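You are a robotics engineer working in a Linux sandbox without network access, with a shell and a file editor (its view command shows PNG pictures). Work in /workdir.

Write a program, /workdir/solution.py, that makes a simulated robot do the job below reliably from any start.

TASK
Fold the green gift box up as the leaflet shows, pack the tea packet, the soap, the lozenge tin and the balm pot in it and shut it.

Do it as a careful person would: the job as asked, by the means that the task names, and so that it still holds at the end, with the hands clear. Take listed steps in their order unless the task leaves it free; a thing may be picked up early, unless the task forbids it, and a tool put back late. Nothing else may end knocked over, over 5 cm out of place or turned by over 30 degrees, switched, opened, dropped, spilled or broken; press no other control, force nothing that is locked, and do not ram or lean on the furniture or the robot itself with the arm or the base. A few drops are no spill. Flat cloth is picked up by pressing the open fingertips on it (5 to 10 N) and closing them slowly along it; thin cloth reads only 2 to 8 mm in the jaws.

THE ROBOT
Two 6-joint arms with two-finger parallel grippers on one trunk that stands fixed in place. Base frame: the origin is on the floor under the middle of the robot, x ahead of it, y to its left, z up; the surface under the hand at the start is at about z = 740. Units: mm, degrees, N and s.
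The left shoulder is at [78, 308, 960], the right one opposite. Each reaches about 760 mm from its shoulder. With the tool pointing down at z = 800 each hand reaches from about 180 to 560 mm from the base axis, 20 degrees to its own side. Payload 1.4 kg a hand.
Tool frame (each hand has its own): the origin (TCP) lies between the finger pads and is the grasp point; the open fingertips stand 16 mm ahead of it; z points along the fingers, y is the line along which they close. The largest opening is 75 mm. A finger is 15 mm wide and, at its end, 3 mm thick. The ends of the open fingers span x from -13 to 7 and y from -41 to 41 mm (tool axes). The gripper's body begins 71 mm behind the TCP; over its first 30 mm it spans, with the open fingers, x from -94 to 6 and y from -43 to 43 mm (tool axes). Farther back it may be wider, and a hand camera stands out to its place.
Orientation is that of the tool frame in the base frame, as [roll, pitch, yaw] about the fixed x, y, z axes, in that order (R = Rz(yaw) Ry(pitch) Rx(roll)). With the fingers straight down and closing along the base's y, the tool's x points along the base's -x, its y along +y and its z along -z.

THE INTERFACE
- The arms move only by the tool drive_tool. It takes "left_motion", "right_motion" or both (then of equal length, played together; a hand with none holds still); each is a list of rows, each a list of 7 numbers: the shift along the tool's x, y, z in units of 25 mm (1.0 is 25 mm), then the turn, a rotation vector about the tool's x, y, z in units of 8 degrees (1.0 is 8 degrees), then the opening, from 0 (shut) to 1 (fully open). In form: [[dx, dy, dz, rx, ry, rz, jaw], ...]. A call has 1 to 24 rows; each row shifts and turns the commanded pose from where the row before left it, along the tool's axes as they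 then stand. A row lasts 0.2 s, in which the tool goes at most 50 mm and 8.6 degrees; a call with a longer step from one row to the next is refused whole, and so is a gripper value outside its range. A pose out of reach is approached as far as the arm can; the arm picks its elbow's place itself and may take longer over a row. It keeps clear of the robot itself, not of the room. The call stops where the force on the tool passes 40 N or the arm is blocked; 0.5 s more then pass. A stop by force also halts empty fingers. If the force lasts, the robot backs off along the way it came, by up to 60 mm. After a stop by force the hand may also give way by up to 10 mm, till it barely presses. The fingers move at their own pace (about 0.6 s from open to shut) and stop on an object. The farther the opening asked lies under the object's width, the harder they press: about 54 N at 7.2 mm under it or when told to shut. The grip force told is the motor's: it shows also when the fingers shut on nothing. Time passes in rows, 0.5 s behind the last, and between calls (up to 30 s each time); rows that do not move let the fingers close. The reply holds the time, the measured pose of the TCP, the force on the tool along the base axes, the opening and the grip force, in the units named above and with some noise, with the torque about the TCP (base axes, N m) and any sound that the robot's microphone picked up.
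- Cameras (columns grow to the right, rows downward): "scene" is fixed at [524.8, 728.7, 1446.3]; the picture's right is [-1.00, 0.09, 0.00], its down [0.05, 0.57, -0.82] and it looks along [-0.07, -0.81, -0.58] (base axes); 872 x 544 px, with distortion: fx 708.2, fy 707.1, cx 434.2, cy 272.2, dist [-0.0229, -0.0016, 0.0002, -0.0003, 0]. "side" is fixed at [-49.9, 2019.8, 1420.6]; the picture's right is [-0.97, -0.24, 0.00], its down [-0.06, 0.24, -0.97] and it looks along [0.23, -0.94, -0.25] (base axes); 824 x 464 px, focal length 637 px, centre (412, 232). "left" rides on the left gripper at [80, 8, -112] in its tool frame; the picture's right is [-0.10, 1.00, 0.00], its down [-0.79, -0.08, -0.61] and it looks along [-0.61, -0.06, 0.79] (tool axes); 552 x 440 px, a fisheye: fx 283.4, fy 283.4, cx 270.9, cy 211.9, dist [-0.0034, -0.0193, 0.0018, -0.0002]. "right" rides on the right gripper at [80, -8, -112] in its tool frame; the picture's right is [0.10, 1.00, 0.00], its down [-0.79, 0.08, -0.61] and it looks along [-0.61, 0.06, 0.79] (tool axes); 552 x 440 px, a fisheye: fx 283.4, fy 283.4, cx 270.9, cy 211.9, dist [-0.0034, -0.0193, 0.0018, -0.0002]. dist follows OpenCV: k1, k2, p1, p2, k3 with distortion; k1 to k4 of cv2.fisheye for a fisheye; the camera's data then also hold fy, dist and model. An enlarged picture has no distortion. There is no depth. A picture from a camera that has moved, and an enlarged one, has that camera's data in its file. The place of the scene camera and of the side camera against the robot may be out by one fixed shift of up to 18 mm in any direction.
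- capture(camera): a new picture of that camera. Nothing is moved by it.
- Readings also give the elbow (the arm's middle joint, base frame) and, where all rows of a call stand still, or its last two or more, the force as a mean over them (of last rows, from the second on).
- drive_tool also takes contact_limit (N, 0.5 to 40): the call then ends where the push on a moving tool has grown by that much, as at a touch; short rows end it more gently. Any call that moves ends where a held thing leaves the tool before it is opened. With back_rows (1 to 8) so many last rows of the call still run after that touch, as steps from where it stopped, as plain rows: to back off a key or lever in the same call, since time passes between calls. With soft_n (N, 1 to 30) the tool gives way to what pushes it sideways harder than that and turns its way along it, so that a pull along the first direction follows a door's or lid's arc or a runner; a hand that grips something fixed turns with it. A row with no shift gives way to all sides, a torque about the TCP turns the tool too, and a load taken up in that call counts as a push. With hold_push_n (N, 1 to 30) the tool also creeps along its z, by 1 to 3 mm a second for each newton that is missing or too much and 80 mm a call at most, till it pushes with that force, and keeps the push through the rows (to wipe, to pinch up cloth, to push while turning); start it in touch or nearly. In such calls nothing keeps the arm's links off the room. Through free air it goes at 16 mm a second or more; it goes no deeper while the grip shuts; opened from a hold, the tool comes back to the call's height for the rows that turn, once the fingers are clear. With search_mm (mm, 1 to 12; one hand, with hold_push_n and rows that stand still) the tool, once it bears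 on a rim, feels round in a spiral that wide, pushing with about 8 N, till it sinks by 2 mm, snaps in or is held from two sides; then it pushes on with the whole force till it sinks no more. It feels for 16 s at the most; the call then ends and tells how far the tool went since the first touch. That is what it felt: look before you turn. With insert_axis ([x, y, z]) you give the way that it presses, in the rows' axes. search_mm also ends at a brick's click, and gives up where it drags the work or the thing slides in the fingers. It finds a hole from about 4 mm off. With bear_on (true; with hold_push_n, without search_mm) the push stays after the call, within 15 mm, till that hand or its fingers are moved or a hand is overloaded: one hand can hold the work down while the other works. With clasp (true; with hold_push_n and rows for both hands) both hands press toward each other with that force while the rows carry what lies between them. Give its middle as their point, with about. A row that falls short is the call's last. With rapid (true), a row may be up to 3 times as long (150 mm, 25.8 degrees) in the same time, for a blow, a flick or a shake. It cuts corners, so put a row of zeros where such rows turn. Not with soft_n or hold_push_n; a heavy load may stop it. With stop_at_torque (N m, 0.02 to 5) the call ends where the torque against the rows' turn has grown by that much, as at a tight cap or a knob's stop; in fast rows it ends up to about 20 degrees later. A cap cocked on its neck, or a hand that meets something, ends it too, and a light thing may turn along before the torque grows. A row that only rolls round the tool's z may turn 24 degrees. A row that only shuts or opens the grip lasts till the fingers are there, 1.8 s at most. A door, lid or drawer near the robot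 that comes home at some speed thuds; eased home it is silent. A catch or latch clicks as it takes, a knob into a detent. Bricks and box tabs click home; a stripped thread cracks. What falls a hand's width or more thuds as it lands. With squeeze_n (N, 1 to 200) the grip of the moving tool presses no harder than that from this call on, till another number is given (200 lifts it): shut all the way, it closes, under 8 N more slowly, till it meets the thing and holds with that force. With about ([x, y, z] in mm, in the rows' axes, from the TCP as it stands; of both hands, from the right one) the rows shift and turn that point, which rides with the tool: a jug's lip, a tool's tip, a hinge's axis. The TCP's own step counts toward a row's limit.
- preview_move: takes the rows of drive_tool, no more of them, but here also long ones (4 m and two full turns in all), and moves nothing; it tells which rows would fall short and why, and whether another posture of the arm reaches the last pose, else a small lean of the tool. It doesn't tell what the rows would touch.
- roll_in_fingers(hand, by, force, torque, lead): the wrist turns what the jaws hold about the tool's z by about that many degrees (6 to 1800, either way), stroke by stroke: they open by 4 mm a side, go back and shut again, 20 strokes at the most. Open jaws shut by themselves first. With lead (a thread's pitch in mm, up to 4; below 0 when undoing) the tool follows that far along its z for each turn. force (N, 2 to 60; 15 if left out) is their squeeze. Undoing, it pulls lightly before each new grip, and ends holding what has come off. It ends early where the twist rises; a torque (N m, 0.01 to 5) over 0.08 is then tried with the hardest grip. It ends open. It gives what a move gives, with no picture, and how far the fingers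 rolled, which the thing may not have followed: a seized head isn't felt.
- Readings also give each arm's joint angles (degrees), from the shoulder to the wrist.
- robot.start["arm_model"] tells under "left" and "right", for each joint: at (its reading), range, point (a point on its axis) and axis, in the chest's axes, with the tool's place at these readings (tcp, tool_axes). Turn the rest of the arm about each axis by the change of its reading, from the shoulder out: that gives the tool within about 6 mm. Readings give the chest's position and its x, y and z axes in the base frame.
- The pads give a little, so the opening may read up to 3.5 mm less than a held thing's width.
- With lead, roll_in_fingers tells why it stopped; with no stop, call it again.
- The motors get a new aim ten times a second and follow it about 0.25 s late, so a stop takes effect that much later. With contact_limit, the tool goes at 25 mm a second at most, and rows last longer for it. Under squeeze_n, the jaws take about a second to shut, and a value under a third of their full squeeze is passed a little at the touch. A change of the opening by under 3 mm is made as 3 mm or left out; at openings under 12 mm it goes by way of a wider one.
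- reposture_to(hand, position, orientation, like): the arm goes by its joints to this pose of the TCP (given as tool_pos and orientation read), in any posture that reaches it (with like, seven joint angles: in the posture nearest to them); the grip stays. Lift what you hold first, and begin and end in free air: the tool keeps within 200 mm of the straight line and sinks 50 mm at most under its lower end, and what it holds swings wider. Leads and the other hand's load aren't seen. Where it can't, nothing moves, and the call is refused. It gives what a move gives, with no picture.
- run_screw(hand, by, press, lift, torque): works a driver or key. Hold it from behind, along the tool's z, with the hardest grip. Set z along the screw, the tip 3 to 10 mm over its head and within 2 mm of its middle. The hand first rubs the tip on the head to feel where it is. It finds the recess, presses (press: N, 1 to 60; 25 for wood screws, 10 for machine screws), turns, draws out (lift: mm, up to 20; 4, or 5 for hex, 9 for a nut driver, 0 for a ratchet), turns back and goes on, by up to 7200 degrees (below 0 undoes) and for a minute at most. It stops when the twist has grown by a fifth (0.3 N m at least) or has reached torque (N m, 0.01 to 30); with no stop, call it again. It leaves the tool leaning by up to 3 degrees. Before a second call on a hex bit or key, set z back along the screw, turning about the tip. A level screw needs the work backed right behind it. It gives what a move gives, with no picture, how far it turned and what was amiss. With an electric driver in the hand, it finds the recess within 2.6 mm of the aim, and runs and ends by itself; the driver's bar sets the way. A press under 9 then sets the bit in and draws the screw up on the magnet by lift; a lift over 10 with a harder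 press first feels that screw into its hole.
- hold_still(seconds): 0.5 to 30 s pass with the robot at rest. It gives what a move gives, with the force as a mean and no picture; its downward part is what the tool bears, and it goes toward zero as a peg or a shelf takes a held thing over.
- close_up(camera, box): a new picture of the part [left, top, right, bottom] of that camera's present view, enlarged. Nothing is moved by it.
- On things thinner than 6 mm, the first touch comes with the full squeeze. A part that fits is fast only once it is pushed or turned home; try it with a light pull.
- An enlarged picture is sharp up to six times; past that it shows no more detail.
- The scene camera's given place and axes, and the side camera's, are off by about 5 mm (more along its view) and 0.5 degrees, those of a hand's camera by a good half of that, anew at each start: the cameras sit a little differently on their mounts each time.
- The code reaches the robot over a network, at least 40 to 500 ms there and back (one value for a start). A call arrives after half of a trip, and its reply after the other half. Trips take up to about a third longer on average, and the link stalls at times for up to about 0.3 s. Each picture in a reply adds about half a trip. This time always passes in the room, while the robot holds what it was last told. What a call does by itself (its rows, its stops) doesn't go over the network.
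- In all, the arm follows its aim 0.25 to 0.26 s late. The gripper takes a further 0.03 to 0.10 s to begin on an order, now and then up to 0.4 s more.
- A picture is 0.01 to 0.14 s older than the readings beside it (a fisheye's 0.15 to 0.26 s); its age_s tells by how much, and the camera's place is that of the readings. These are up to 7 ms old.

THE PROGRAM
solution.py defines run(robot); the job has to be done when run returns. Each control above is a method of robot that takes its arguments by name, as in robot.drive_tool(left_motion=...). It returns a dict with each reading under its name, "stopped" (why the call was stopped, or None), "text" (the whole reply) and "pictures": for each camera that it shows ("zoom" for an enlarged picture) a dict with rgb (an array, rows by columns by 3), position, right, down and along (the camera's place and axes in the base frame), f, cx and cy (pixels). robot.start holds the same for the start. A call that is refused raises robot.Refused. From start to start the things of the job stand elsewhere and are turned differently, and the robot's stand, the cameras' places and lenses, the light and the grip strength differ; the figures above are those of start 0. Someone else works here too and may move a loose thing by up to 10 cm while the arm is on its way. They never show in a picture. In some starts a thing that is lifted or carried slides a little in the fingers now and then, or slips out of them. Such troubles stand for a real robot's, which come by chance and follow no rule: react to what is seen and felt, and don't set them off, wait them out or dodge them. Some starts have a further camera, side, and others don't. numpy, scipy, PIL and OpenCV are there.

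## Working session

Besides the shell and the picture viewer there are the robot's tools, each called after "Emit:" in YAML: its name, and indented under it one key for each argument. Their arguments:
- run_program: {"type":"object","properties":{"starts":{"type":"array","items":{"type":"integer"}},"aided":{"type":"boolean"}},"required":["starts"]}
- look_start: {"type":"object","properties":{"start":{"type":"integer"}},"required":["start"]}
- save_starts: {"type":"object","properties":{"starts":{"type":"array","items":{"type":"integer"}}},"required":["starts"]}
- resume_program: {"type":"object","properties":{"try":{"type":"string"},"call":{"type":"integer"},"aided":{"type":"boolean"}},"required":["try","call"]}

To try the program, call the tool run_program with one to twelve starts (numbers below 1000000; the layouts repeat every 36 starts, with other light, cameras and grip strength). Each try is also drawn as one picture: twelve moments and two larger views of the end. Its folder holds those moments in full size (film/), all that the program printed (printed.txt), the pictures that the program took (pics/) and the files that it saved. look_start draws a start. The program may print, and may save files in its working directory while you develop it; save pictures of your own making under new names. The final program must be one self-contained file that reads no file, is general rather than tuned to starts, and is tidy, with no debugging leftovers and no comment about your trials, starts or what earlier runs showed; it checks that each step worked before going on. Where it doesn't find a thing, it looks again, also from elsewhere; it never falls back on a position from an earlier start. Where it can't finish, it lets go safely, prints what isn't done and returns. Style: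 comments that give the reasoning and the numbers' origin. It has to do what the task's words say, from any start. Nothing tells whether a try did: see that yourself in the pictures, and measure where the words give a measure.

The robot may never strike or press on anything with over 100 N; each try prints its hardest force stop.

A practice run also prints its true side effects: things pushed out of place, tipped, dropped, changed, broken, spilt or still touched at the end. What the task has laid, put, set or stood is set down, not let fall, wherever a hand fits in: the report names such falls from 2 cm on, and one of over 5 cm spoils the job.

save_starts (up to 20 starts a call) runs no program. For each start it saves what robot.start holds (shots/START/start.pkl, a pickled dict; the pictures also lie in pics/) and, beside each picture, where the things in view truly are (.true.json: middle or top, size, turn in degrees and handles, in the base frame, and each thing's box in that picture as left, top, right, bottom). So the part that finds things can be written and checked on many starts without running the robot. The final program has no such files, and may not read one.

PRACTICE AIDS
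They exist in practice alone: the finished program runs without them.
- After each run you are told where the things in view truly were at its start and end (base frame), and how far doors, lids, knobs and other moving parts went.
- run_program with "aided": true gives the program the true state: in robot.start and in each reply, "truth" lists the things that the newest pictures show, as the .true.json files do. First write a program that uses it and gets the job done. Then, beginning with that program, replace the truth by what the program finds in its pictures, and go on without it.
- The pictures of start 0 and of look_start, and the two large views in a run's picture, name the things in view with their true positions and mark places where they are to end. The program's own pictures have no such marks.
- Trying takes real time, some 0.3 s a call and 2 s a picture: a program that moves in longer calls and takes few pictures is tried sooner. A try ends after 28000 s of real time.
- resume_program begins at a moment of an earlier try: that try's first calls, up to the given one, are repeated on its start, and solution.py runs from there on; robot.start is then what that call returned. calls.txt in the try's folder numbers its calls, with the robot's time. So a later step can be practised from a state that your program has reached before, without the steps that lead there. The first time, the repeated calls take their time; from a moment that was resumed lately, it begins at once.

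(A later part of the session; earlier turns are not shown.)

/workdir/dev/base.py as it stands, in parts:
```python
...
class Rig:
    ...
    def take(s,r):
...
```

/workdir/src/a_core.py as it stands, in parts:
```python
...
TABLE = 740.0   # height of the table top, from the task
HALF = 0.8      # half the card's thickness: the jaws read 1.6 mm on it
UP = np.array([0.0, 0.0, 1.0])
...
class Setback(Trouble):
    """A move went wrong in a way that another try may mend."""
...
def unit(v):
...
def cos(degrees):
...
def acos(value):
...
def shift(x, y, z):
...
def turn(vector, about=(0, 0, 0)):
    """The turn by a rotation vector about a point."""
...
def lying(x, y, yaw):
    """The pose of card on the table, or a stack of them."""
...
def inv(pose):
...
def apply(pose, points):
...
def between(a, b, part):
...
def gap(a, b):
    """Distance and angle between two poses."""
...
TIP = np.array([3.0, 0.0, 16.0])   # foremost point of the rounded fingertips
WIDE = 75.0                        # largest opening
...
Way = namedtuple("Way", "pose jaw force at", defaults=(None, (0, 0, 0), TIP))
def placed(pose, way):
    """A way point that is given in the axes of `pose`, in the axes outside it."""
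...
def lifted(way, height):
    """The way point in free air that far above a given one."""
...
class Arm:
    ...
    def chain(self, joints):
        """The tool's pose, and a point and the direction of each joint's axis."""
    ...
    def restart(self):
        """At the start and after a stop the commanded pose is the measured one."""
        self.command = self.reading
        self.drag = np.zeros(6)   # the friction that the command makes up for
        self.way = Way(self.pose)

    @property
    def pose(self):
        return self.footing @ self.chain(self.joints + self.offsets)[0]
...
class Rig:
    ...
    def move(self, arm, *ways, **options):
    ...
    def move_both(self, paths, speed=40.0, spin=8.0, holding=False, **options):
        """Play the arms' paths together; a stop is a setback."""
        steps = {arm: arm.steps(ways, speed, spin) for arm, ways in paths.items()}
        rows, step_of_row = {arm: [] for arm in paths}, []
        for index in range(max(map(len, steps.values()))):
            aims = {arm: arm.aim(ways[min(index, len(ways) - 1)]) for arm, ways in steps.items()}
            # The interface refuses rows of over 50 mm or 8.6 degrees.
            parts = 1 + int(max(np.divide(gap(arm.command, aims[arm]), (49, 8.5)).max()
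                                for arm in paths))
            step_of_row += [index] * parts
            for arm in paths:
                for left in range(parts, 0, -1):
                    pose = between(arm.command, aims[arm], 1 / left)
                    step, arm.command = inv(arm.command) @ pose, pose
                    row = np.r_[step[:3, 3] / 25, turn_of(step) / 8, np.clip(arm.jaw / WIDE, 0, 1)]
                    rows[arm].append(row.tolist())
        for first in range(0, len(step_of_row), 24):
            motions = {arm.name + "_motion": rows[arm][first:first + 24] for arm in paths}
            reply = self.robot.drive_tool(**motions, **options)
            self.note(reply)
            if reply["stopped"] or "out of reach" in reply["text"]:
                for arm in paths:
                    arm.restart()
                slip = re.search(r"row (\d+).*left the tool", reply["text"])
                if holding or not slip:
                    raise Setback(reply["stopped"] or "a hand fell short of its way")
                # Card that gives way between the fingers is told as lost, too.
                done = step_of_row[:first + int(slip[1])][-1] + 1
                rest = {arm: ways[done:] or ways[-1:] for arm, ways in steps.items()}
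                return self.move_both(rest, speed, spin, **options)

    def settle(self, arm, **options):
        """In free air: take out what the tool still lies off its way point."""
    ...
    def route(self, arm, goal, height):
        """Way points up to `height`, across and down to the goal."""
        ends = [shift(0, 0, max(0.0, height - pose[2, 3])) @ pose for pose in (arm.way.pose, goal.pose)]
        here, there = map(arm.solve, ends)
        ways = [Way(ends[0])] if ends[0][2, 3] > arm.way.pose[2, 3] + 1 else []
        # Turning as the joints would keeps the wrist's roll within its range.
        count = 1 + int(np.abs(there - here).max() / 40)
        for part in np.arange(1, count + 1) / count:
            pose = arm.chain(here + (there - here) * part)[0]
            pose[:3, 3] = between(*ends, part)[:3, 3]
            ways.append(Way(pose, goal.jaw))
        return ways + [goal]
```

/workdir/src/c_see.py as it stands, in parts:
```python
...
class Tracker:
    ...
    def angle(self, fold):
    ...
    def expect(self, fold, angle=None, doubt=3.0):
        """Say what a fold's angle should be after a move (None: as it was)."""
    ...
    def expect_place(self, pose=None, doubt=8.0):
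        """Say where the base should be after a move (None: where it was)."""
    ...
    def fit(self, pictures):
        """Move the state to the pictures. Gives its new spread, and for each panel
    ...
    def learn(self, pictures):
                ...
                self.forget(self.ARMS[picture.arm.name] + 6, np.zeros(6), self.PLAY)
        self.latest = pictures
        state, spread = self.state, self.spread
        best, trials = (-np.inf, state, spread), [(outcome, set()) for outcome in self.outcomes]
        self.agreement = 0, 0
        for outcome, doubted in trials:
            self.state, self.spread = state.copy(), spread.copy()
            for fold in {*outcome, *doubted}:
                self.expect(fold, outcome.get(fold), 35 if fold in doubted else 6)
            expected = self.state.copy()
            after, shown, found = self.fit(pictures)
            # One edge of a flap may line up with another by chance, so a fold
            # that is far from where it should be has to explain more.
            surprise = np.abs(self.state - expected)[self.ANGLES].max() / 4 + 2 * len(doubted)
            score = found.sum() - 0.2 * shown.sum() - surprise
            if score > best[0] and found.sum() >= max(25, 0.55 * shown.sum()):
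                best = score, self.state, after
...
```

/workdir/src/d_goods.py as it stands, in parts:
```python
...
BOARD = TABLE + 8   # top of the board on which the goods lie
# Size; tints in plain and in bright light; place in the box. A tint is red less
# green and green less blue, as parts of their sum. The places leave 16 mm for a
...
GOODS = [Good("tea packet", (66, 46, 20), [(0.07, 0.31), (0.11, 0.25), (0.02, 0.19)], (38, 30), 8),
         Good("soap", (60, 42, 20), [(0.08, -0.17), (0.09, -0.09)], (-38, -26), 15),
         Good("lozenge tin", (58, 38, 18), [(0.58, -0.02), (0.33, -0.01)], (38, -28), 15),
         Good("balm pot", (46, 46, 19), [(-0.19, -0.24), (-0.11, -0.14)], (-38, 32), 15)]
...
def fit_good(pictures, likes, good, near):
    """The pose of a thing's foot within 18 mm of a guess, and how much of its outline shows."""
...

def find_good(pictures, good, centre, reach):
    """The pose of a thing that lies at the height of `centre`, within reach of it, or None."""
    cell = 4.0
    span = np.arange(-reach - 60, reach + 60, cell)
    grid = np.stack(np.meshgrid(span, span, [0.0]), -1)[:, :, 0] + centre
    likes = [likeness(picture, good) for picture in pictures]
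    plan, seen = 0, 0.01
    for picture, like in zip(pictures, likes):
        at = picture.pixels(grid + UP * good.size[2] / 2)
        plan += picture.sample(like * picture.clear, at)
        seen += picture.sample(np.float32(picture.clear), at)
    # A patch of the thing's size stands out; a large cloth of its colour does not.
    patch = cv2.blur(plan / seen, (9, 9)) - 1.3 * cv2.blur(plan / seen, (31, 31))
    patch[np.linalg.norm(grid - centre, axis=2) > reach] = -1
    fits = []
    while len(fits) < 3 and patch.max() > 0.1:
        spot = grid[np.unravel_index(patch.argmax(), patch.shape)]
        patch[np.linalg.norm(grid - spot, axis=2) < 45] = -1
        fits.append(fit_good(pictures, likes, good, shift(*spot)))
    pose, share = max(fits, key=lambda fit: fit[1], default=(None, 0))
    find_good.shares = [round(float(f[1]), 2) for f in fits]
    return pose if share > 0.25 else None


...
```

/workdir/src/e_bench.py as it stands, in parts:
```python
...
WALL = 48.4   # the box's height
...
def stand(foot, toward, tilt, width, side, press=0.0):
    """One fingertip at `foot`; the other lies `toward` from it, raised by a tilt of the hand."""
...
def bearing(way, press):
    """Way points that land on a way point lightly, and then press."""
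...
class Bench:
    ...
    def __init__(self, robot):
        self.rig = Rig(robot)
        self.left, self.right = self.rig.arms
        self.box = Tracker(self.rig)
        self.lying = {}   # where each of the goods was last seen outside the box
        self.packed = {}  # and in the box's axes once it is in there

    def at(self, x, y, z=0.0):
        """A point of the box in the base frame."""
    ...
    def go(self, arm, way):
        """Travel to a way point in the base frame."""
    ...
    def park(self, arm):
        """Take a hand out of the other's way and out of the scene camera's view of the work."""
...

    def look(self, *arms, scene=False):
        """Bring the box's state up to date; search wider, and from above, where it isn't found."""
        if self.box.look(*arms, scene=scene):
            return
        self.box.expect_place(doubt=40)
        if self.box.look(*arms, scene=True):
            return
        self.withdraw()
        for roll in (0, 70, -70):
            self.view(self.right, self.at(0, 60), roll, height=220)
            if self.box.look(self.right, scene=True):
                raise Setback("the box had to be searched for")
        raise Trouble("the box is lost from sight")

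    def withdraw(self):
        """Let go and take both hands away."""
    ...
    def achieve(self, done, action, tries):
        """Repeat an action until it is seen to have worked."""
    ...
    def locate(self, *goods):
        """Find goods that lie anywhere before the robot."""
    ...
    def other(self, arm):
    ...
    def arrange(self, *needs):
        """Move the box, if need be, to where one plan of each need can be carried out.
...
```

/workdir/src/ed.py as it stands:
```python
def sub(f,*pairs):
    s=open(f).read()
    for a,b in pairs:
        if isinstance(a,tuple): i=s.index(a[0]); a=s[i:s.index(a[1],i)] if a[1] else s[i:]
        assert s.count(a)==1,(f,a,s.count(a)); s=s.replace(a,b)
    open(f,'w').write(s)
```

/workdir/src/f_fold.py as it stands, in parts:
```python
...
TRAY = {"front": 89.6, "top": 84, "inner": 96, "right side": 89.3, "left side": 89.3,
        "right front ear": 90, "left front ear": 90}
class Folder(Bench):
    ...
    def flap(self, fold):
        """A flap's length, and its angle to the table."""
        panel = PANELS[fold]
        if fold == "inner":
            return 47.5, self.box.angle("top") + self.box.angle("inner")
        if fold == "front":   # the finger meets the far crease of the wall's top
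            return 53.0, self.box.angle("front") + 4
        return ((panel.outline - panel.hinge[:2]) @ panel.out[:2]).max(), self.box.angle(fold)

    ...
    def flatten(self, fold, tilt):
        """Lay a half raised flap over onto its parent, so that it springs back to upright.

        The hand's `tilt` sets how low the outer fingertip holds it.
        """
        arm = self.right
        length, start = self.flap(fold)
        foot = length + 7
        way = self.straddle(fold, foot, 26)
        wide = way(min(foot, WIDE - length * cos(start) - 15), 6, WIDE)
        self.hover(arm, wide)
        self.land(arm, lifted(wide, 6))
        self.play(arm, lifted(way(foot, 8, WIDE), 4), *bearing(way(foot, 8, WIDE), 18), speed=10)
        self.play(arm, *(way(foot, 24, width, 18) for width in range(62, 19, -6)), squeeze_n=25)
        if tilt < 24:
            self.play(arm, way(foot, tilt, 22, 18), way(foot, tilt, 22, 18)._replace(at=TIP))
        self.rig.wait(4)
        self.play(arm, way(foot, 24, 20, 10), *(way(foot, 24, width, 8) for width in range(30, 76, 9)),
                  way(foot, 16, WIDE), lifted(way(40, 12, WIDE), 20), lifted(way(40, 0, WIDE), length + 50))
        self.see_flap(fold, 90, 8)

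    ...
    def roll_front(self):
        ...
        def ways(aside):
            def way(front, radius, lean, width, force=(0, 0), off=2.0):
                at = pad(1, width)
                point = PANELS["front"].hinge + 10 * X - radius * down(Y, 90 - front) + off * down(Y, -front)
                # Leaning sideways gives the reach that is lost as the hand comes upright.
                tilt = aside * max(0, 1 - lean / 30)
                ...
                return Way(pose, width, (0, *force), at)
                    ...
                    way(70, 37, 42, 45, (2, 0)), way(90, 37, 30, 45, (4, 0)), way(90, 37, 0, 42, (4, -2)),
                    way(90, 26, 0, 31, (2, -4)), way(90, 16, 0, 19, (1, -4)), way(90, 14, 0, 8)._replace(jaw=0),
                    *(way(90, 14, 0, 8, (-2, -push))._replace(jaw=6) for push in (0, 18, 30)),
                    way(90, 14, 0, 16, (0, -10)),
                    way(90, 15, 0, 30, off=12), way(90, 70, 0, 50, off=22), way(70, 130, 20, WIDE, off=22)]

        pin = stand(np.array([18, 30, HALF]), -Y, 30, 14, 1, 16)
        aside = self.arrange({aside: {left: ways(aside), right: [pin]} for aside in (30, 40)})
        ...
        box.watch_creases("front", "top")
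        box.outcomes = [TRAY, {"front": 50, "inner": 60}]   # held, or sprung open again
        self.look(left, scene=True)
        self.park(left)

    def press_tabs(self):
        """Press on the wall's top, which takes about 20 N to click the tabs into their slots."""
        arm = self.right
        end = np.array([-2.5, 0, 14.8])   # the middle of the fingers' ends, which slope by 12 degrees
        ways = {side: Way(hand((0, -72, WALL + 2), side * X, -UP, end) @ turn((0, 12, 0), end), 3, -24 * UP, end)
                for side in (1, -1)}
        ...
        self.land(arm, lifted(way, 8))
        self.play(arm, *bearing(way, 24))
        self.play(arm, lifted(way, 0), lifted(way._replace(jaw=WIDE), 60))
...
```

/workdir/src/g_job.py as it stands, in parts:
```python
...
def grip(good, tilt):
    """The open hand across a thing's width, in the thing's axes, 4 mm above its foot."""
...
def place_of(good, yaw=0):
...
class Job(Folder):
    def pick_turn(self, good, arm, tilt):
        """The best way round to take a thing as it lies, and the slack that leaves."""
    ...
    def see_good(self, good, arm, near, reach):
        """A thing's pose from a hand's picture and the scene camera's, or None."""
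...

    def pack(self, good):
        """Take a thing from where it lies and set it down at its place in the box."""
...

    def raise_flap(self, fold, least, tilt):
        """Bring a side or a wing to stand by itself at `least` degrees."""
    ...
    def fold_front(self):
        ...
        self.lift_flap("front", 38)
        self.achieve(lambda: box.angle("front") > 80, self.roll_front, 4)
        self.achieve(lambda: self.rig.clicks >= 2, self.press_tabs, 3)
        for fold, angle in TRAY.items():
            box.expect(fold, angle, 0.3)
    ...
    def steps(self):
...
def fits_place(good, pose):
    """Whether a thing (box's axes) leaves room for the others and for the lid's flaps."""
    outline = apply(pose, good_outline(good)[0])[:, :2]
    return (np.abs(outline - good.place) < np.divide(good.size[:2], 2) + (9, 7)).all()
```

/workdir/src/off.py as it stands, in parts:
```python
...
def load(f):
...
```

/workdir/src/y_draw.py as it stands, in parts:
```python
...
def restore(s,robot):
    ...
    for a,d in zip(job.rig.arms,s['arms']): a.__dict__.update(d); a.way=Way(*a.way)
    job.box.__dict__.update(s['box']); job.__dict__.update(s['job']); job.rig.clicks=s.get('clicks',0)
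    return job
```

Emit:
resume_program:
  try: "058_start0"
  call: 644
  aided: true

```text
start 0: the program ran to its end; ended at 1044 s after 48 calls; force stops 2, the hardest at 59 N; side effects: gift lozenges is still touched; picture: runs/059_start0/film.png
truly, at the start (base frame, mm): green gift box middle [407.0, -266.0, 741.0], turned -169.0 degrees; tea packet middle [459.0, 7.0, 758.0], turned -89.0 degrees; green gift box inside top [408.0, -267.0, 742.0], turned -169.0 degrees; soap middle [462.0, 103.0, 758.0], turned -89.0 degrees; lozenge tin middle [546.0, 100.0, 757.0], turned -89.0 degrees; balm pot middle [543.0, 4.0, 757.0], turned -91.0 degrees; green gift box front wall middle [389.0, -168.0, 741.0], turned to -0.0 degrees (shut 90.0, open 0.0); green gift box wall top middle [384.0, -141.0, 741.0], turned to -0.0 degrees (shut 90.0, open 0.0); green gift box right front ear middle [280.0, -186.0, 741.0], turned to -0.0 degrees (shut 90.0, open 0.0); green gift box inner wall middle [379.0, -115.0, 741.0], turned to -0.0 degrees (shut 90.0, open 0.0); green gift box right side middle [299.0, -286.0, 741.0], turned to -0.0 degrees (shut 90.0, open 0.0); green gift box left front ear middle [497.0, -145.0, 741.0], turned to -0.0 degrees (shut 90.0, open 0.0); green gift box left side middle [516.0, -246.0, 741.0], turned to 0.0 degrees (shut 90.0, open 0.0); green gift box back wall middle [426.0, -364.0, 741.0], turned to -0.0 degrees (shut 90.0, open 0.0); green gift box right back ear middle [317.0, -384.0, 741.0], turned to 0.0 degrees (shut 90.0, open 0.0); green gift box left back ear middle [534.0, -343.0, 741.0], turned to 0.0 degrees (shut 90.0, open 0.0)
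truly, at the end (base frame, mm): green gift box middle [411.0, -251.0, 741.0], turned -170.0 degrees; tea packet middle [378.0, -287.0, 752.0], turned -170.0 degrees; green gift box inside top [411.0, -252.0, 742.0], turned -170.0 degrees; soap middle [448.0, -219.0, 752.0], turned -171.0 degrees; lozenge tin middle [368.0, -169.0, 804.0], turned 3.0 degrees; balm pot middle [543.0, 4.0, 757.0], turned -91.0 degrees; green gift box wall top middle [399.0, -179.0, 790.0], turned to 84.6 degrees (shut 90.0, open 0.0); green gift box right front ear middle [343.0, -189.0, 765.0], turned to 89.6 degrees (shut 90.0, open 0.0); green gift box front wall middle [398.0, -176.0, 766.0], turned to 89.4 degrees (shut 90.0, open 0.0); green gift box inner wall middle [399.0, -182.0, 766.0], turned to 94.5 degrees (shut 90.0, open 0.0); green gift box left front ear middle [455.0, -169.0, 766.0], turned to 89.6 degrees (shut 90.0, open 0.0); green gift box right side middle [326.0, -265.0, 766.0], turned to 90.2 degrees (shut 90.0, open 0.0); green gift box right lid wing middle [362.0, -434.0, 819.0], turned to 100.0 degrees (shut 90.0, open 0.0); green gift box left side middle [496.0, -236.0, 766.0], turned to 89.0 degrees (shut 90.0, open 0.0); green gift box right back ear middle [365.0, -334.0, 765.0], turned to 86.1 degrees (shut 90.0, open 0.0); green gift box lid flap middle [452.0, -490.0, 857.0], turned to 53.6 degrees (shut 90.0, open 0.0)
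truly, parts that move: green gift box front wall turns from 90 (shut) to 0 (open) degrees: -0 at the start, -0 to 90.5 on the way, 89.4 at the end; green gift box wall top turns from 90 (shut) to 0 (open) degrees: -0 at the start, -0 to 86.3 on the way, 84.6 at the end; green gift box right front ear turns from 90 (shut) to 0 (open) degrees: -0 at the start, -0 to 96.6 on the way, 89.6 at the end; green gift box inner wall turns from 90 (shut) to 0 (open) degrees: -0 at the start, -0 to 107.9 on the way, 94.5 at the end; green gift box right side turns from 90 (shut) to 0 (open) degrees: -0 at the start, -0 to 90.3 on the way, 90.2 at the end; green gift box left front ear turns from 90 (shut) to 0 (open) degrees: -0 at the start, -0 to 90.4 on the way, 89.6 at the end; green gift box left side turns from 90 (shut) to 0 (open) degrees: 0 at the start, 0 to 89.5 on the way, 89 at the end; green gift box back wall turns from 90 (shut) to 0 (open) degrees: -0 at the start, -0.2 to 75.2 on the way, 30.8 at the end
```

```bash
cd /workdir/src && A=1 ./lg | cut -d'#' -f1 | cut -c1-130; C=6 W=1800 python3 mos.py 's06[6-9]*z'
```

```text
== 059_start0
650 tip [418.6 238.1 916.9] w 75.0 0.0 ([546.0, 100.0, 757.0], -89.0, 0)
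653 tip [550.1 111.3 900.8] w 75.0 0.0 ([546.0, 100.0, 757.0], -89.0, 0)
656 tip [535.3 116.6 793.2] w 75.0 0.1 ([546.0, 100.0, 757.0], -89.0, 0)
659  look lozenge tin 30 [0.43] [-10.6   6. ] -1
661 tip [529.9 118.5 785.3] w 58.0 0.0 ([546.0, 100.0, 757.0], -89.0, 0)
664 tip [529.1 117.5 767.6] w 58.0 0.0 ([546.0, 100.0, 757.0], -89.0, 0)
667 tip [531.4 113.9 766.4] w 58.0 0.1 ([546.0, 100.0, 757.0], -89.0, 0)
670 tip [530.3 113.5 765.9] w 58.0 0.0 ([546.0, 100.0, 757.0], -89.0, 0)
673 tip [531.3 112.1 750.7] w 58.0 0.0 ([546.0, 100.0, 757.0], -89.0, 0)
676 tip [534.3 110.9 750.1] w 37.7 12.4 ([542.0, 100.0, 757.0], -89.0, 0)
679 tip [532.5 111.1 801.8] w 37.7 12.3 ([540.0, 101.0, 809.0], -89.0, 1)
682 tip [488.7  42.7 800.8] w 37.7 12.5 ([497.0, 31.0, 807.0], -68.0, 14)
685 tip [446.4 -25.3 798.5] w 37.7 12.7 ([455.0, -35.0, 805.0], -44.0, 19)
688 tip [405.6 -91.6 797.1] w 37.7 12.3 ([414.0, -99.0, 803.0], -18.0, 15)
691 tip [ 363.3 -163.3  796.6] w 37.7 12.7 ([368.0, -169.0, 804.0], 3.0, 2)
644 pack lozenge tin !! enough
TROUBLE enough
end 692 1044.1 real 67
```

View /tmp/a.png

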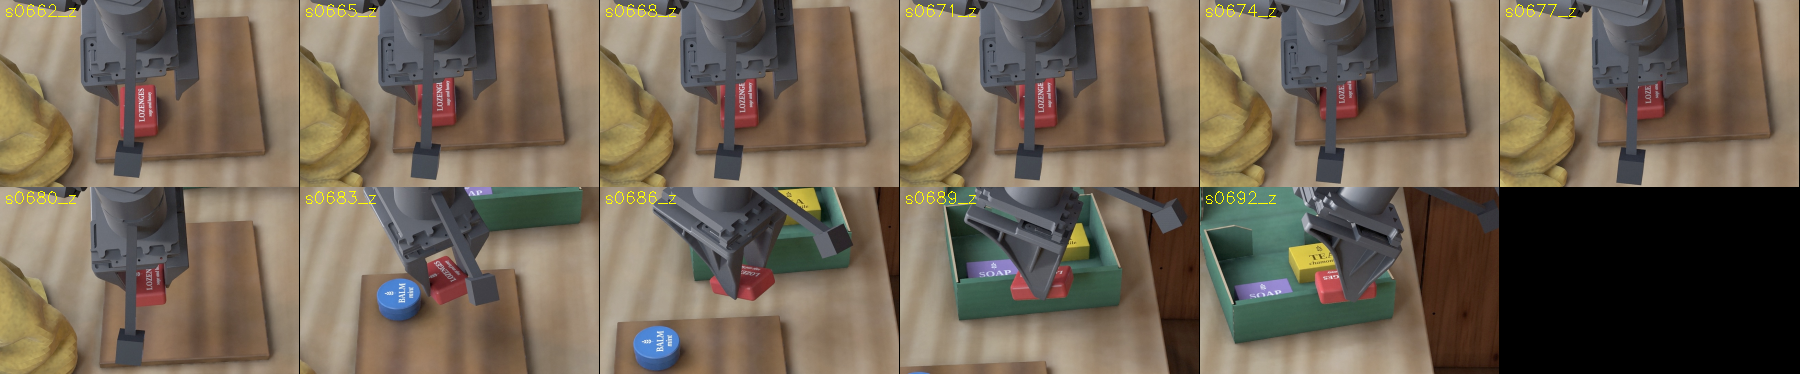

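```bash
cd /workdir/src && python3 - <<'E'
from off import *
for r,n in(('057',292),('057',368),('058',421),('058',458),('058',510),('058',520),('058',644),('058',668)):
    s=pickle.load(open(f'../runs/{r}_start0/ck_{n}.pk','rb'))
    print(n,*[f"{a['name'][0]} read{a['reading'][:3,3]} cmd-read{(a['command']-a['reading'])[:3,3]} sag{a['sag']}" for a in s['arms']])
E
grep -n "NOTE" ../runs/058_start0/log.txt | cut -c1-170 | head -12; sed -n '1,3p' ../runs/058_start0/calls.txt | cut -c1-200
```

```text
292 l read[298.1 356.6 956.6] cmd-read[-3.6 -2.6  0.5] sag[0. 0. 0. 0. 0. 0.] r read[ 428.2 -218.1  859. ] cmd-read[-1.3  3.6  3.3] sag[-0.3 -0.2 -1.2  1.6 -1.6 -0. ]
368 l read[297.9 356.4 956.7] cmd-read[-3.4 -2.4  0.4] sag[0. 0. 0. 0. 0. 0.] r read[ 459.8 -291.5  863.3] cmd-read[0.7 1.5 2.7] sag[-0.3 -0.3 -0.8  1.8 -1.5  0.3]
421 l read[307.2 357.2 957.5] cmd-read[-3.  -2.   1.3] sag[ 0.5 -1.5  1.  -0.9 -0.1  0.2] r read[ 297.5 -431.   961.8] cmd-read[-0.9 -0.9  4.1] sag[ 0.1 -0.3 -1.3  2.  -1.5 -0.1]
458 l read[309.8 357.6 962.3] cmd-read[-7.2 -4.3 -5.2] sag[ 0.4 -1.1  1.2 -0.5 -0.2 -0. ] r read[ 355.1 -256.2  965.9] cmd-read[ -5.1   5.  -32.4] sag[ 0.1 -0.3 -1.3  2.  -1.5 -0.1]
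510 l read[310.1 357.5 962.2] cmd-read[-7.5 -4.2 -5.1] sag[ 0.4 -1.1  1.2 -0.5 -0.2 -0. ] r read[ 333.  -438.7  822.9] cmd-read[-3.6 -1.3 11.2] sag[ 0.   2.   1.7 -2.   2.  -1.3]
520 l read[311.8 357.6 963.2] cmd-read[-7.4 -3.5 -3.8] sag[ 0.4 -1.1  1.2 -0.5 -0.2 -0. ] r read[ 368.9 -269.8  907. ] cmd-read[3.1 0.4 0.1] sag[ 0.   2.   1.7 -2.   2.  -1.3]
644 l read[311.8 357.5 963.2] cmd-read[-7.4 -3.4 -3.8] sag[ 0.4 -1.1  1.2 -0.5 -0.2 -0. ] r read[ 450.  -169.2  853.5] cmd-read[-0.5  0.6  5.8] sag[ 0.1 -0.6 -0.4  0.5 -0.4 -0. ]
668 l read[ 368.7 -171.7  835.2] cmd-read[ 2.6 -9.2 21.5] sag[ 0.2  2.  -0.2 -2.   0.4  0.8] r read[ 298.6 -436.7  958.2] cmd-read[ 0.4 -0.1  1.8] sag[ 0.1 -0.6 -0.4  0.5 -0.4 -0. ]
13:451  NOTE stopped in row 2 (left hand): the force on the tool passed its limit at 59 N (the readings are from after the stop); the commanded pose is now the mea
20:473  NOTE heard: click, click
30:506  NOTE stopped in row 1 (right hand): the held thing left the tool; the commanded pose is now the measured one
34:513  NOTE stopped in row 3 (right hand): the force on the tool passed its limit at 40 N (the readings are from after the stop); the commanded pose is now the me
79:681  NOTE stopped in row 1 (right hand): the force on the tool passed its limit at 77 N (the readings are from after the stop); the commanded pose is now the me
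100:761  NOTE stopped in row 2 (right hand): the force on the tool passed its limit at 40 N (the readings are from after the stop); the commanded pose is now the me
1 0.1 s capture
2 2.0 s drive_tool
3 4.0 s drive_tool
```

```bash
cd /workdir/src; W=1500 python3 t3.py 057_start0 420 463 | cut -c1-220
```

```text
420 True (405, 551) 3.1 [ 385.7 -214.6  177.4] [ 388.3 -221.6  177.9] fro:48 top:87(62) inn:100(48) bac:-0 lid:1 tuc:-2 rs:84 rfe:74(88) rbe:94 rw:-3(0) ls:85 lfe:77(87) lbe:86(88) lw:-1
463 True (416, 498) 2.7 [ 390.8 -212.8  177.7] [ 394.1 -220.1  178. ] fro:88 top:83(71) inn:105(107) bac:-0 lid:1 tuc:-2 rs:89 rfe:84(90) rbe:94 rw:-3(0) ls:90 lfe:99(90) lbe:86(89) lw:-1
```

View /tmp/a.png

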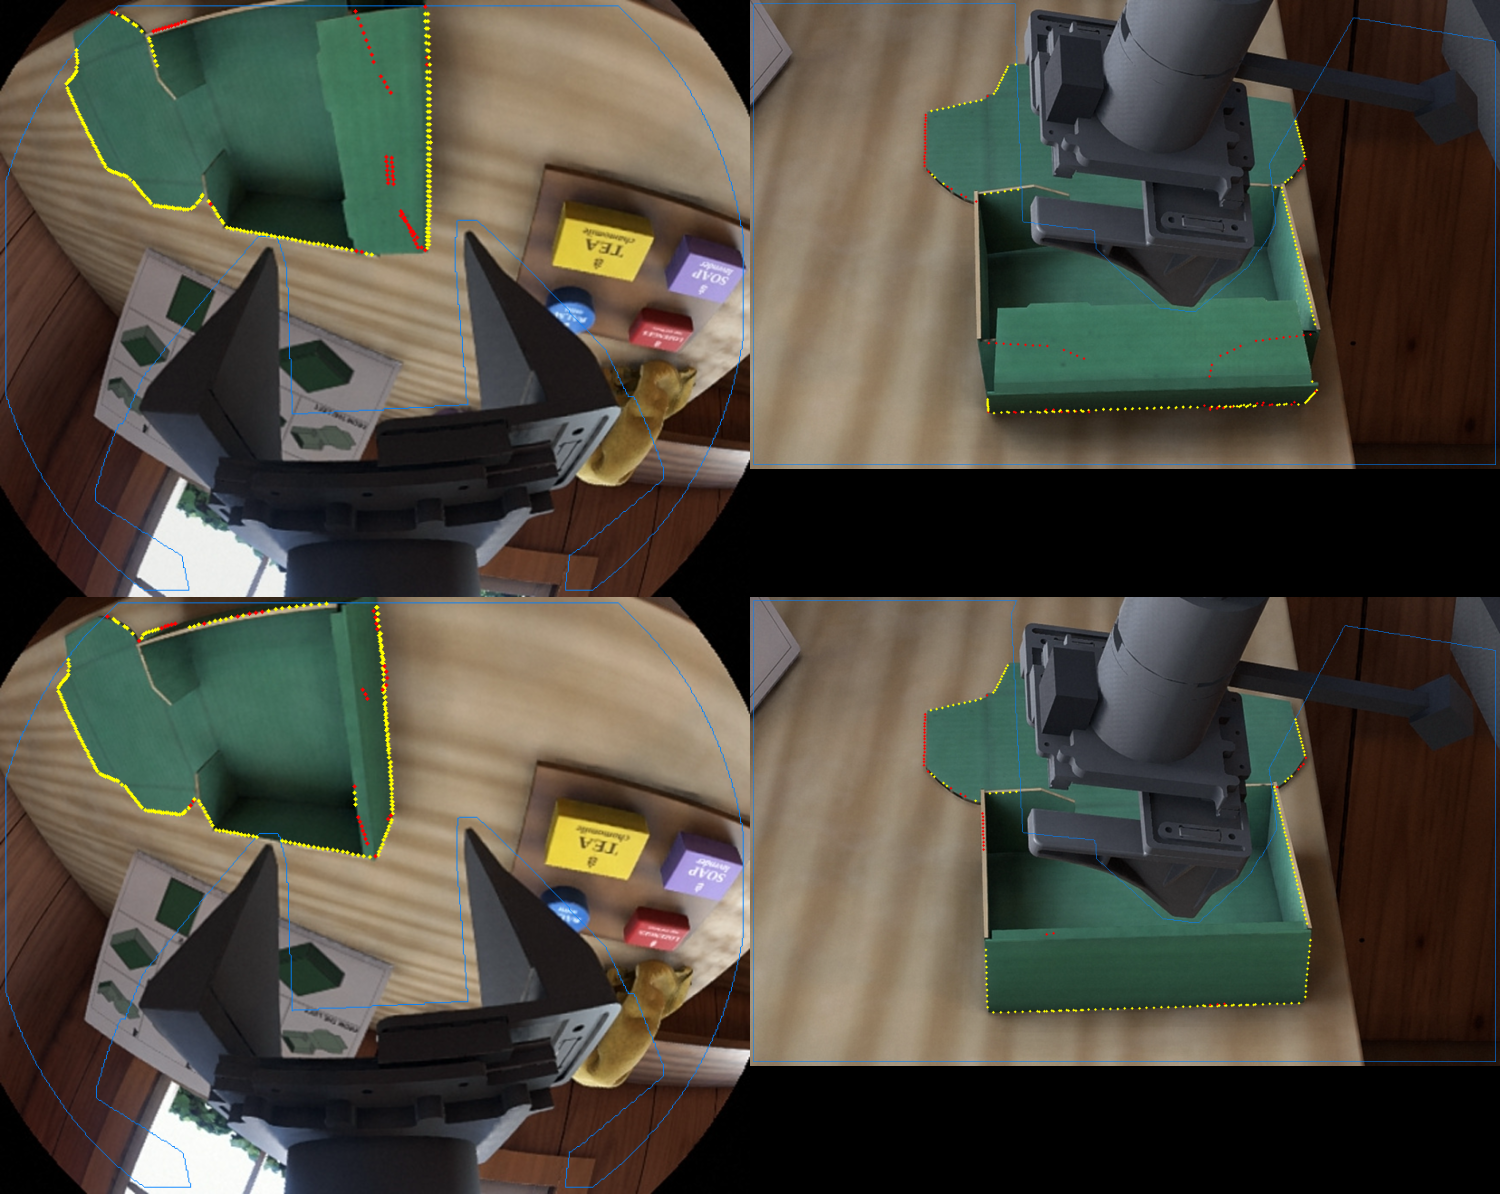

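```bash
cd /workdir/src && python3 - <<'E'
from ed import sub
sub('a_core.py',
('''        self.way = Way(self.pose)

''','''        self.way = Way(self.pose)
        self.adrift = True        # measured in touch, that pose may be 2 degrees off

'''),
('''                for arm in paths:
                    arm.restart()
''','''                idle = {arm: [arm.way] for arm in self.arms if np.any(arm.way.force)}
                for arm in self.arms:
                    arm.restart()
'''),
("return self.move_both(rest, speed","return self.move_both({**idle, **rest}, speed"),
('''        """Way points up to `height`, across and down to the goal."""
''','''        """From rest in free air: way points up to `height`, across and down to the goal."""
        if arm.adrift:   # rows are relative, so an error in the command would grow with the distance
            arm.command, arm.adrift = arm.chain(arm.joints + arm.drag + arm.sag)[0], False
'''),
('''            pose[:3, 3] = between(*ends, part)[:3, 3]
''','''            if ends[0][2, :3] @ ends[1][2, :3] > cos(3):   # equally tilted ends: a load stays level
                up = pose[:3, :3] @ ends[1][2, :3]
                pose = turn(unit(np.cross(up, UP)) * acos(up[2])) @ pose
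            pose[:3, 3] = between(*ends, part)[:3, 3]
'''))
sub('c_see.py',("35 if fold in doubted else 6)","35 if fold in doubted else 3)"))
sub('f_fold.py',(("                    way(90, 26, 0, 31, (2, -4))","        pin = stand("),'''                    way(90, 26, 0, 31, (2, -4)), way(90, 16, 0, 19, (1, -4)), way(90, 14, 0, 8)._replace(jaw=0),
                    *(way(93, 14, -8, 8, (2, -push))._replace(jaw=0) for push in (6, 18, 18, 4)),
                    way(90, 15, 0, 30, off=12), way(90, 70, 0, 50, off=22), way(70, 130, 20, WIDE, off=22)]

'''),
(('''        box.outcomes = [TRAY''',"        self.look(left, scene=True)"),'''        box.outcomes = [TRAY, {"front": 50, "inner": 55}]   # held, or sprung open again
'''),
('''        self.look(left, scene=True)
        self.park(left)
''','''        self.look(left, scene=True)
        self.park(left)
        if box.angle("front") > 80:
            self.press_tabs()
        else:   # green against green, these two do not show
            box.expect("top", 58)
            box.expect("inner", 55)
'''),
(('''        """Press on the wall's top''',"        arm = self.right"),'''        """Press on the wall's top: it takes about 25 N to click the tabs into their slots."""
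'''),("3, -24 * UP, end)","3, -28 * UP, end)"),("*bearing(way, 24))","*bearing(way, 28), way, way)"),
('''        if fold == "front":   # the finger''','''        if fold == "front":   # the finger'''))
sub('d_goods.py',(('''def find_good(''',"    cell = 4.0"),'''def find_good(pictures, good, centre, reach):
    """The pose of a thing that lies within reach of `centre`, or None."""
'''),
('''    while len(fits) < 3 and''','''    while len(fits) < 9 and'''),
('''        fits.append(fit_good(pictures, likes, good, shift(*spot)))
    pose, share = max(fits, key=lambda fit: fit[1], default=(None, 0))
''','''        fits += [fit_good(pictures, likes, good, shift(*spot[:2], level)) for level in LEVELS]
    # In doubt it lies at the height of `centre`.
    pose, share = max(fits, key=lambda fit: fit[1] - abs(fit[0][2, 3] - centre[2]) / 200, default=(None, 0))
'''),
("# Size; tints","LEVELS = (BOARD, TABLE + 1, TABLE + 21)   # on it, on the table or the card, on one another\n# Size; tints"))
sub('g_job.py',
(("    def pack(self, good):","    def raise_flap"),'''    def take(self, good, arm, tilt):
        """Grip a thing, looking twice on the way down in case it has been moved; gives its pose."""
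        rig, way, width = self.rig, grip(good, tilt), good.size[1]
        foot = self.pick_turn(good, arm, tilt)[0]
        self.go(arm, lifted(placed(foot, way._replace(jaw=WIDE)), 70))
        for height, speed in ((28, 12), (0, 6)):
            del self.lying[good.name]   # if anything goes wrong now, it has to be searched for
            seen = self.see_good(good, arm, foot[:3, 3], 30)
            if seen is None:
                raise Setback(f"the {good.name} is not where it was")
            self.lying[good.name] = seen
            before, (foot, slack) = foot, self.pick_turn(good, arm, tilt)
            if height:
                ways = rig.route(arm, lifted(placed(foot, way), height), foot[2, 3] + 55)
            else:
                foot = shift(*(foot - before)[:2, 3], 0) @ before
                ways = [placed(foot, lifted(way, 24)), placed(foot, way)]
            if slack < -5 or (not height and gap(foot, before)[0] > 12):
                raise Setback(f"the {good.name} lies otherwise than it seemed")
            rig.move(arm, *ways, speed=speed)
            if height:
                rig.settle(arm)
        del self.lying[good.name]
        if (arm.pose - arm.way.pose)[2, 3] > 9:
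            raise Setback(f"a finger has landed on something beside the {good.name}")
        rig.move(arm, placed(foot, way._replace(jaw=0)), squeeze_n=good.squeeze)
        if not width - 6 < arm.width < width + 4:
            raise Setback(f"the fingers missed the {good.name}")
        return foot

    def bring(self, arm, way):
        """Carry a held thing to above a way point of the base frame, well clear of the walls."""
        height = TABLE + WALL + 30
        self.rig.move(arm, *self.rig.route(arm, lifted(way, height - apply(way.pose, TIP)[2]), height + TIP[2]),
                      speed=30, holding=True)

    def set_down(self, good, arm, way):
        """Lower a held thing until it bears, at a way point of the base frame, and let go."""
        rig = self.rig
        rig.settle(arm, holding=True)
        rig.move(arm, lifted(way, 24), speed=14, holding=True)
        rig.settle(arm, holding=True)
        rig.move(arm, way, way._replace(force=-2 * UP), speed=6, holding=True)
        # The fingers open only 4 mm a side, to stay clear of the walls and the other goods.
        free = Way(arm.pose, good.size[1] + 8)
        rig.move(arm, free, free, free, lifted(free, WALL), speed=15)
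        rig.move(arm, lifted(free._replace(jaw=WIDE), 90))

    def pack(self, good):
        """Take a thing from where it lies and set it down at its place in the box."""
        box = self.box
        if good.name not in self.lying:
            self.locate(good)
        waiting = [good] + [other for other in GOODS if other is not good and other.name in self.lying]
        arm, tilt, yaw = self.arrange(*map(self.packing_plans, waiting))
        self.park(self.other(arm))
        held = grip(good, tilt)._replace(jaw=0)
        taken, inside = placed(self.take(good, arm, tilt), held), placed(place_of(good, yaw), held)
        try:
            self.bring(arm, placed(box.pose, inside))
            if not self.glance(arm):
                raise Setback("the box is not where it was")
            self.bring(arm, placed(box.pose, inside))
            self.set_down(good, arm, placed(box.pose, inside))
        except Setback:
            if arm.jaw == 0 and arm.width > good.size[1] - 6:   # still held: never let it fall
                self.bring(arm, taken)
                self.set_down(good, arm, taken)
            raise
        box.expect_place(doubt=3)
        self.look(arm)
        seen = self.see_good(good, arm, self.at(*good.place, HALF), 30)
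        if seen is not None:
            if fits_place(good, inv(box.pose) @ seen):
                self.packed.add(good.name)
            else:
                self.lying[good.name] = seen

'''),
(('''        self.achieve(lambda: box.angle("front") > 80''',"        for fold, angle in TRAY"),'''        self.achieve(lambda: box.angle("front") > 80 and self.rig.clicks >= 2, self.roll_front, 6)
'''),
("    return (np.abs(outline - good.place)","    return pose[2, 3] < 12 and (np.abs(outline - good.place)"))
sub('e_bench.py',("        self.packed = {}  # and in the box's axes once it is in there\n","        self.packed = set()\n"),
(('''    def look(self''',"        self.withdraw()\n        for roll"),'''    def glance(self, *arms, scene=False):
        """Bring the box's state up to date without moving; False where it isn't found."""
        if self.box.look(*arms, scene=scene):
            return True
        self.box.expect_place(doubt=40)   # someone may have moved it by 100 mm
        return self.box.look(*arms, scene=True)

    def look(self, *arms, scene=False):
        """Glance at the box; where that fails, search for it from above."""
        if self.glance(*arms, scene=scene):
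            return
'''))
sub('y_draw.py',("job.rig.clicks=s.get('clicks',0)","job.rig.clicks=s.get('clicks',0); job.packed=set(job.packed)"))
E
cat > e1.py <<'E'
def script(j):
    global VERBOSE,TRUTH
    VERBOSE=('roll_33','press9','press10'); TRUTH=True; j.right.sag*=0
    for what,step in j.steps()[3:]: step()
E
./mk e1.py 057.0 368
```

```text
resume 057_start0 368
```

Emit:
resume_program:
  try: "057_start0"
  call: 368
  aided: true

```text
start 0: the program ran to its end; ended at 1097 s after 322 calls; force stops 0; side effects: none; picture: runs/060_start0/film.png
truly, at the start (base frame, mm): green gift box middle [407.0, -266.0, 741.0], turned -169.0 degrees; tea packet middle [459.0, 7.0, 758.0], turned -89.0 degrees; green gift box inside top [408.0, -267.0, 742.0], turned -169.0 degrees; soap middle [462.0, 103.0, 758.0], turned -89.0 degrees; lozenge tin middle [546.0, 100.0, 757.0], turned -89.0 degrees; balm pot middle [543.0, 4.0, 757.0], turned -91.0 degrees; green gift box front wall middle [389.0, -168.0, 741.0], turned to -0.0 degrees (shut 90.0, open 0.0); green gift box wall top middle [384.0, -141.0, 741.0], turned to -0.0 degrees (shut 90.0, open 0.0); green gift box right front ear middle [280.0, -186.0, 741.0], turned to -0.0 degrees (shut 90.0, open 0.0); green gift box inner wall middle [379.0, -115.0, 741.0], turned to -0.0 degrees (shut 90.0, open 0.0); green gift box right side middle [299.0, -286.0, 741.0], turned to -0.0 degrees (shut 90.0, open 0.0); green gift box left front ear middle [497.0, -145.0, 741.0], turned to -0.0 degrees (shut 90.0, open 0.0); green gift box left side middle [516.0, -246.0, 741.0], turned to 0.0 degrees (shut 90.0, open 0.0); green gift box back wall middle [426.0, -364.0, 741.0], turned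 to -0.0 degrees (shut 90.0, open 0.0); green gift box right back ear middle [317.0, -384.0, 741.0], turned to 0.0 degrees (shut 90.0, open 0.0); green gift box left back ear middle [534.0, -343.0, 741.0], turned to 0.0 degrees (shut 90.0, open 0.0)
truly, at the end (base frame, mm): green gift box middle [406.0, -148.0, 741.0], turned -180.0 degrees; tea packet middle [368.0, -184.0, 752.0], turned -179.0 degrees; green gift box inside top [406.0, -150.0, 742.0], turned -180.0 degrees; soap middle [442.0, -123.0, 752.0], turned -180.0 degrees; lozenge tin middle [366.0, -122.0, 751.0], turned 0.0 degrees; balm pot middle [440.0, -183.0, 752.0], turned -123.0 degrees; green gift box right back ear middle [347.0, -221.0, 765.0], turned to 89.4 degrees (shut 90.0, open 0.0); green gift box back wall middle [407.0, -225.0, 766.0], turned to 87.6 degrees (shut 90.0, open 0.0); green gift box left back ear middle [466.0, -221.0, 766.0], turned to 89.4 degrees (shut 90.0, open 0.0); green gift box right lid wing middle [328.0, -152.0, 769.0], turned to 100.4 degrees (shut 90.0, open 0.0); green gift box right side middle [320.0, -148.0, 766.0], turned to 89.8 degrees (shut 90.0, open 0.0); green gift box lid middle [406.0, -154.0, 787.0], turned to 94.5 degrees (shut 90.0, open 0.0); green gift box left lid wing middle [487.0, -152.0, 768.0], turned to 96.5 degrees (shut 90.0, open 0.0); green gift box left side middle [493.0, -148.0, 766.0], turned to 89.5 degrees (shut 90.0, open 0.0); green gift box right front ear middle [349.0, -75.0, 766.0], turned to 89.6 degrees (shut 90.0, open 0.0); green gift box wall top middle [406.0, -75.0, 790.0], turned to 83.8 degrees (shut 90.0, open 0.0)
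truly, parts that move: green gift box front wall turns from 90 (shut) to 0 (open) degrees: -0 at the start, -0.1 to 93.2 on the way, 89.5 at the end; green gift box wall top turns from 90 (shut) to 0 (open) degrees: -0 at the start, -0 to 105.5 on the way, 83.8 at the end; green gift box right front ear turns from 90 (shut) to 0 (open) degrees: -0 at the start, -0 to 118.9 on the way, 89.6 at the end; green gift box inner wall turns from 90 (shut) to 0 (open) degrees: -0 at the start, -0 to 105.9 on the way, 95.3 at the end; green gift box right side turns from 90 (shut) to 0 (open) degrees: -0 at the start, -0 to 90.1 on the way, 89.8 at the end; green gift box left front ear turns from 90 (shut) to 0 (open) degrees: -0 at the start, -0 to 119.5 on the way, 89.6 at the end; green gift box left side turns from 90 (shut) to 0 (open) degrees: 0 at the start, 0 to 90.7 on the way, 89.5 at the end; green gift box back wall turns from 90 (shut) to 0 (open) degrees: -0 at the start, -0.1 to 90.7 on the way, 87.6 at the end
Trying again: the lozenge tin lies otherwise than it seemed
```

```bash
cd /workdir/src && ./lg | cut -d'#' -f1 | sed 's/lag\[[^]]*\] //g; s/F\[[^]]*\] //g'
```

```text
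== 060_start0; >378,-219,177; 387 roll_33 l[9,-106,27] w52/0 top:60 inn:37 ls:91; 389 roll_33 l[9,-100,33] w45/0 fro:54 lfe:88; 391 roll_33 l[8,-86,39] w45/1 fro:74; 393 roll_33 l[7,-73,41] w45/1 fro:90 top:55 rfe:97 lfe:90; 395 roll_33 l[7,-72,41] w43/2 top:66 inn:44 rs:87 rfe:94; 397 roll_33 l[8,-74,26] w29/1 top:87 inn:54 rs:89 rfe:91; 399 roll_33 l[8,-76,19] w18/7 top:94 inn:67 rfe:90 TAB -53.7 1.40; 401 roll_33 l[7,-76,20] w13/50 top:78 inn:91 TAB -60.1 1.20; 403 roll_33 l[9,-75,20] w8/37 top:74 inn:106 TAB -70.1 0.57; 405 roll_33 l[12,-74,15] w8/38 TAB -70.1 0.51; 407 roll_33 l[12,-74,16] w8/38 TAB -70.1 0.50; 409 roll_33 l[8,-74,21] w8/39 TAB -70.0 0.45; 411 roll_33 l[8,-87,17] w30/0 top:82 inn:98 TAB -68.9 -0.06; 413 roll_33 l[9,-99,71] w50/0 TAB -68.9 -0.14; 415 roll_33 l[11,-141,114] w75/0 TAB -68.9 -0.16; 419 look ls 417/493 382 -213 177 ERR top:-18 inn:28; 425 NOTE heard: click, click; 426 press9 r[5,-69,46] w13/9 top:84 inn:95 ls:89 TAB -68.9 -0.31; 428 press10 r[1,-67,114] w75/0 TAB -68.9 -0.30; 420 press_tabs TAB -68.9 -0.30; 368 roll_front TAB -68.9 -0.30; >408,-219,182; 430 rw p31 p69 f101; 471 lw p29 p71 f101; 505 tuc p28 p56; 524 crease_back bac:32; 554 look r 179/240 412 -173 181 ERR rbe:8; 535 pack tea packet rbe:85; 556 pack soap; 580 pack lozenge tin; 610 look lozenge tin 30 [0.24, 0.27, 0.21] [ 6.5 -6.1] 84 ERR; 601 pack lozenge tin !! the lozenge tin lies otherwise than it seemed; 617 pack lozenge tin; 638 pack balm pot; 689 look ls 266/324 404 -142 180 ERR tuc:5 rw:-10 lw:-6; 660 shut_lid lid:94 tuc:85; end 690 1096.6 real 850
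Trying again: the lozenge tin lies otherwise than it seemed
```

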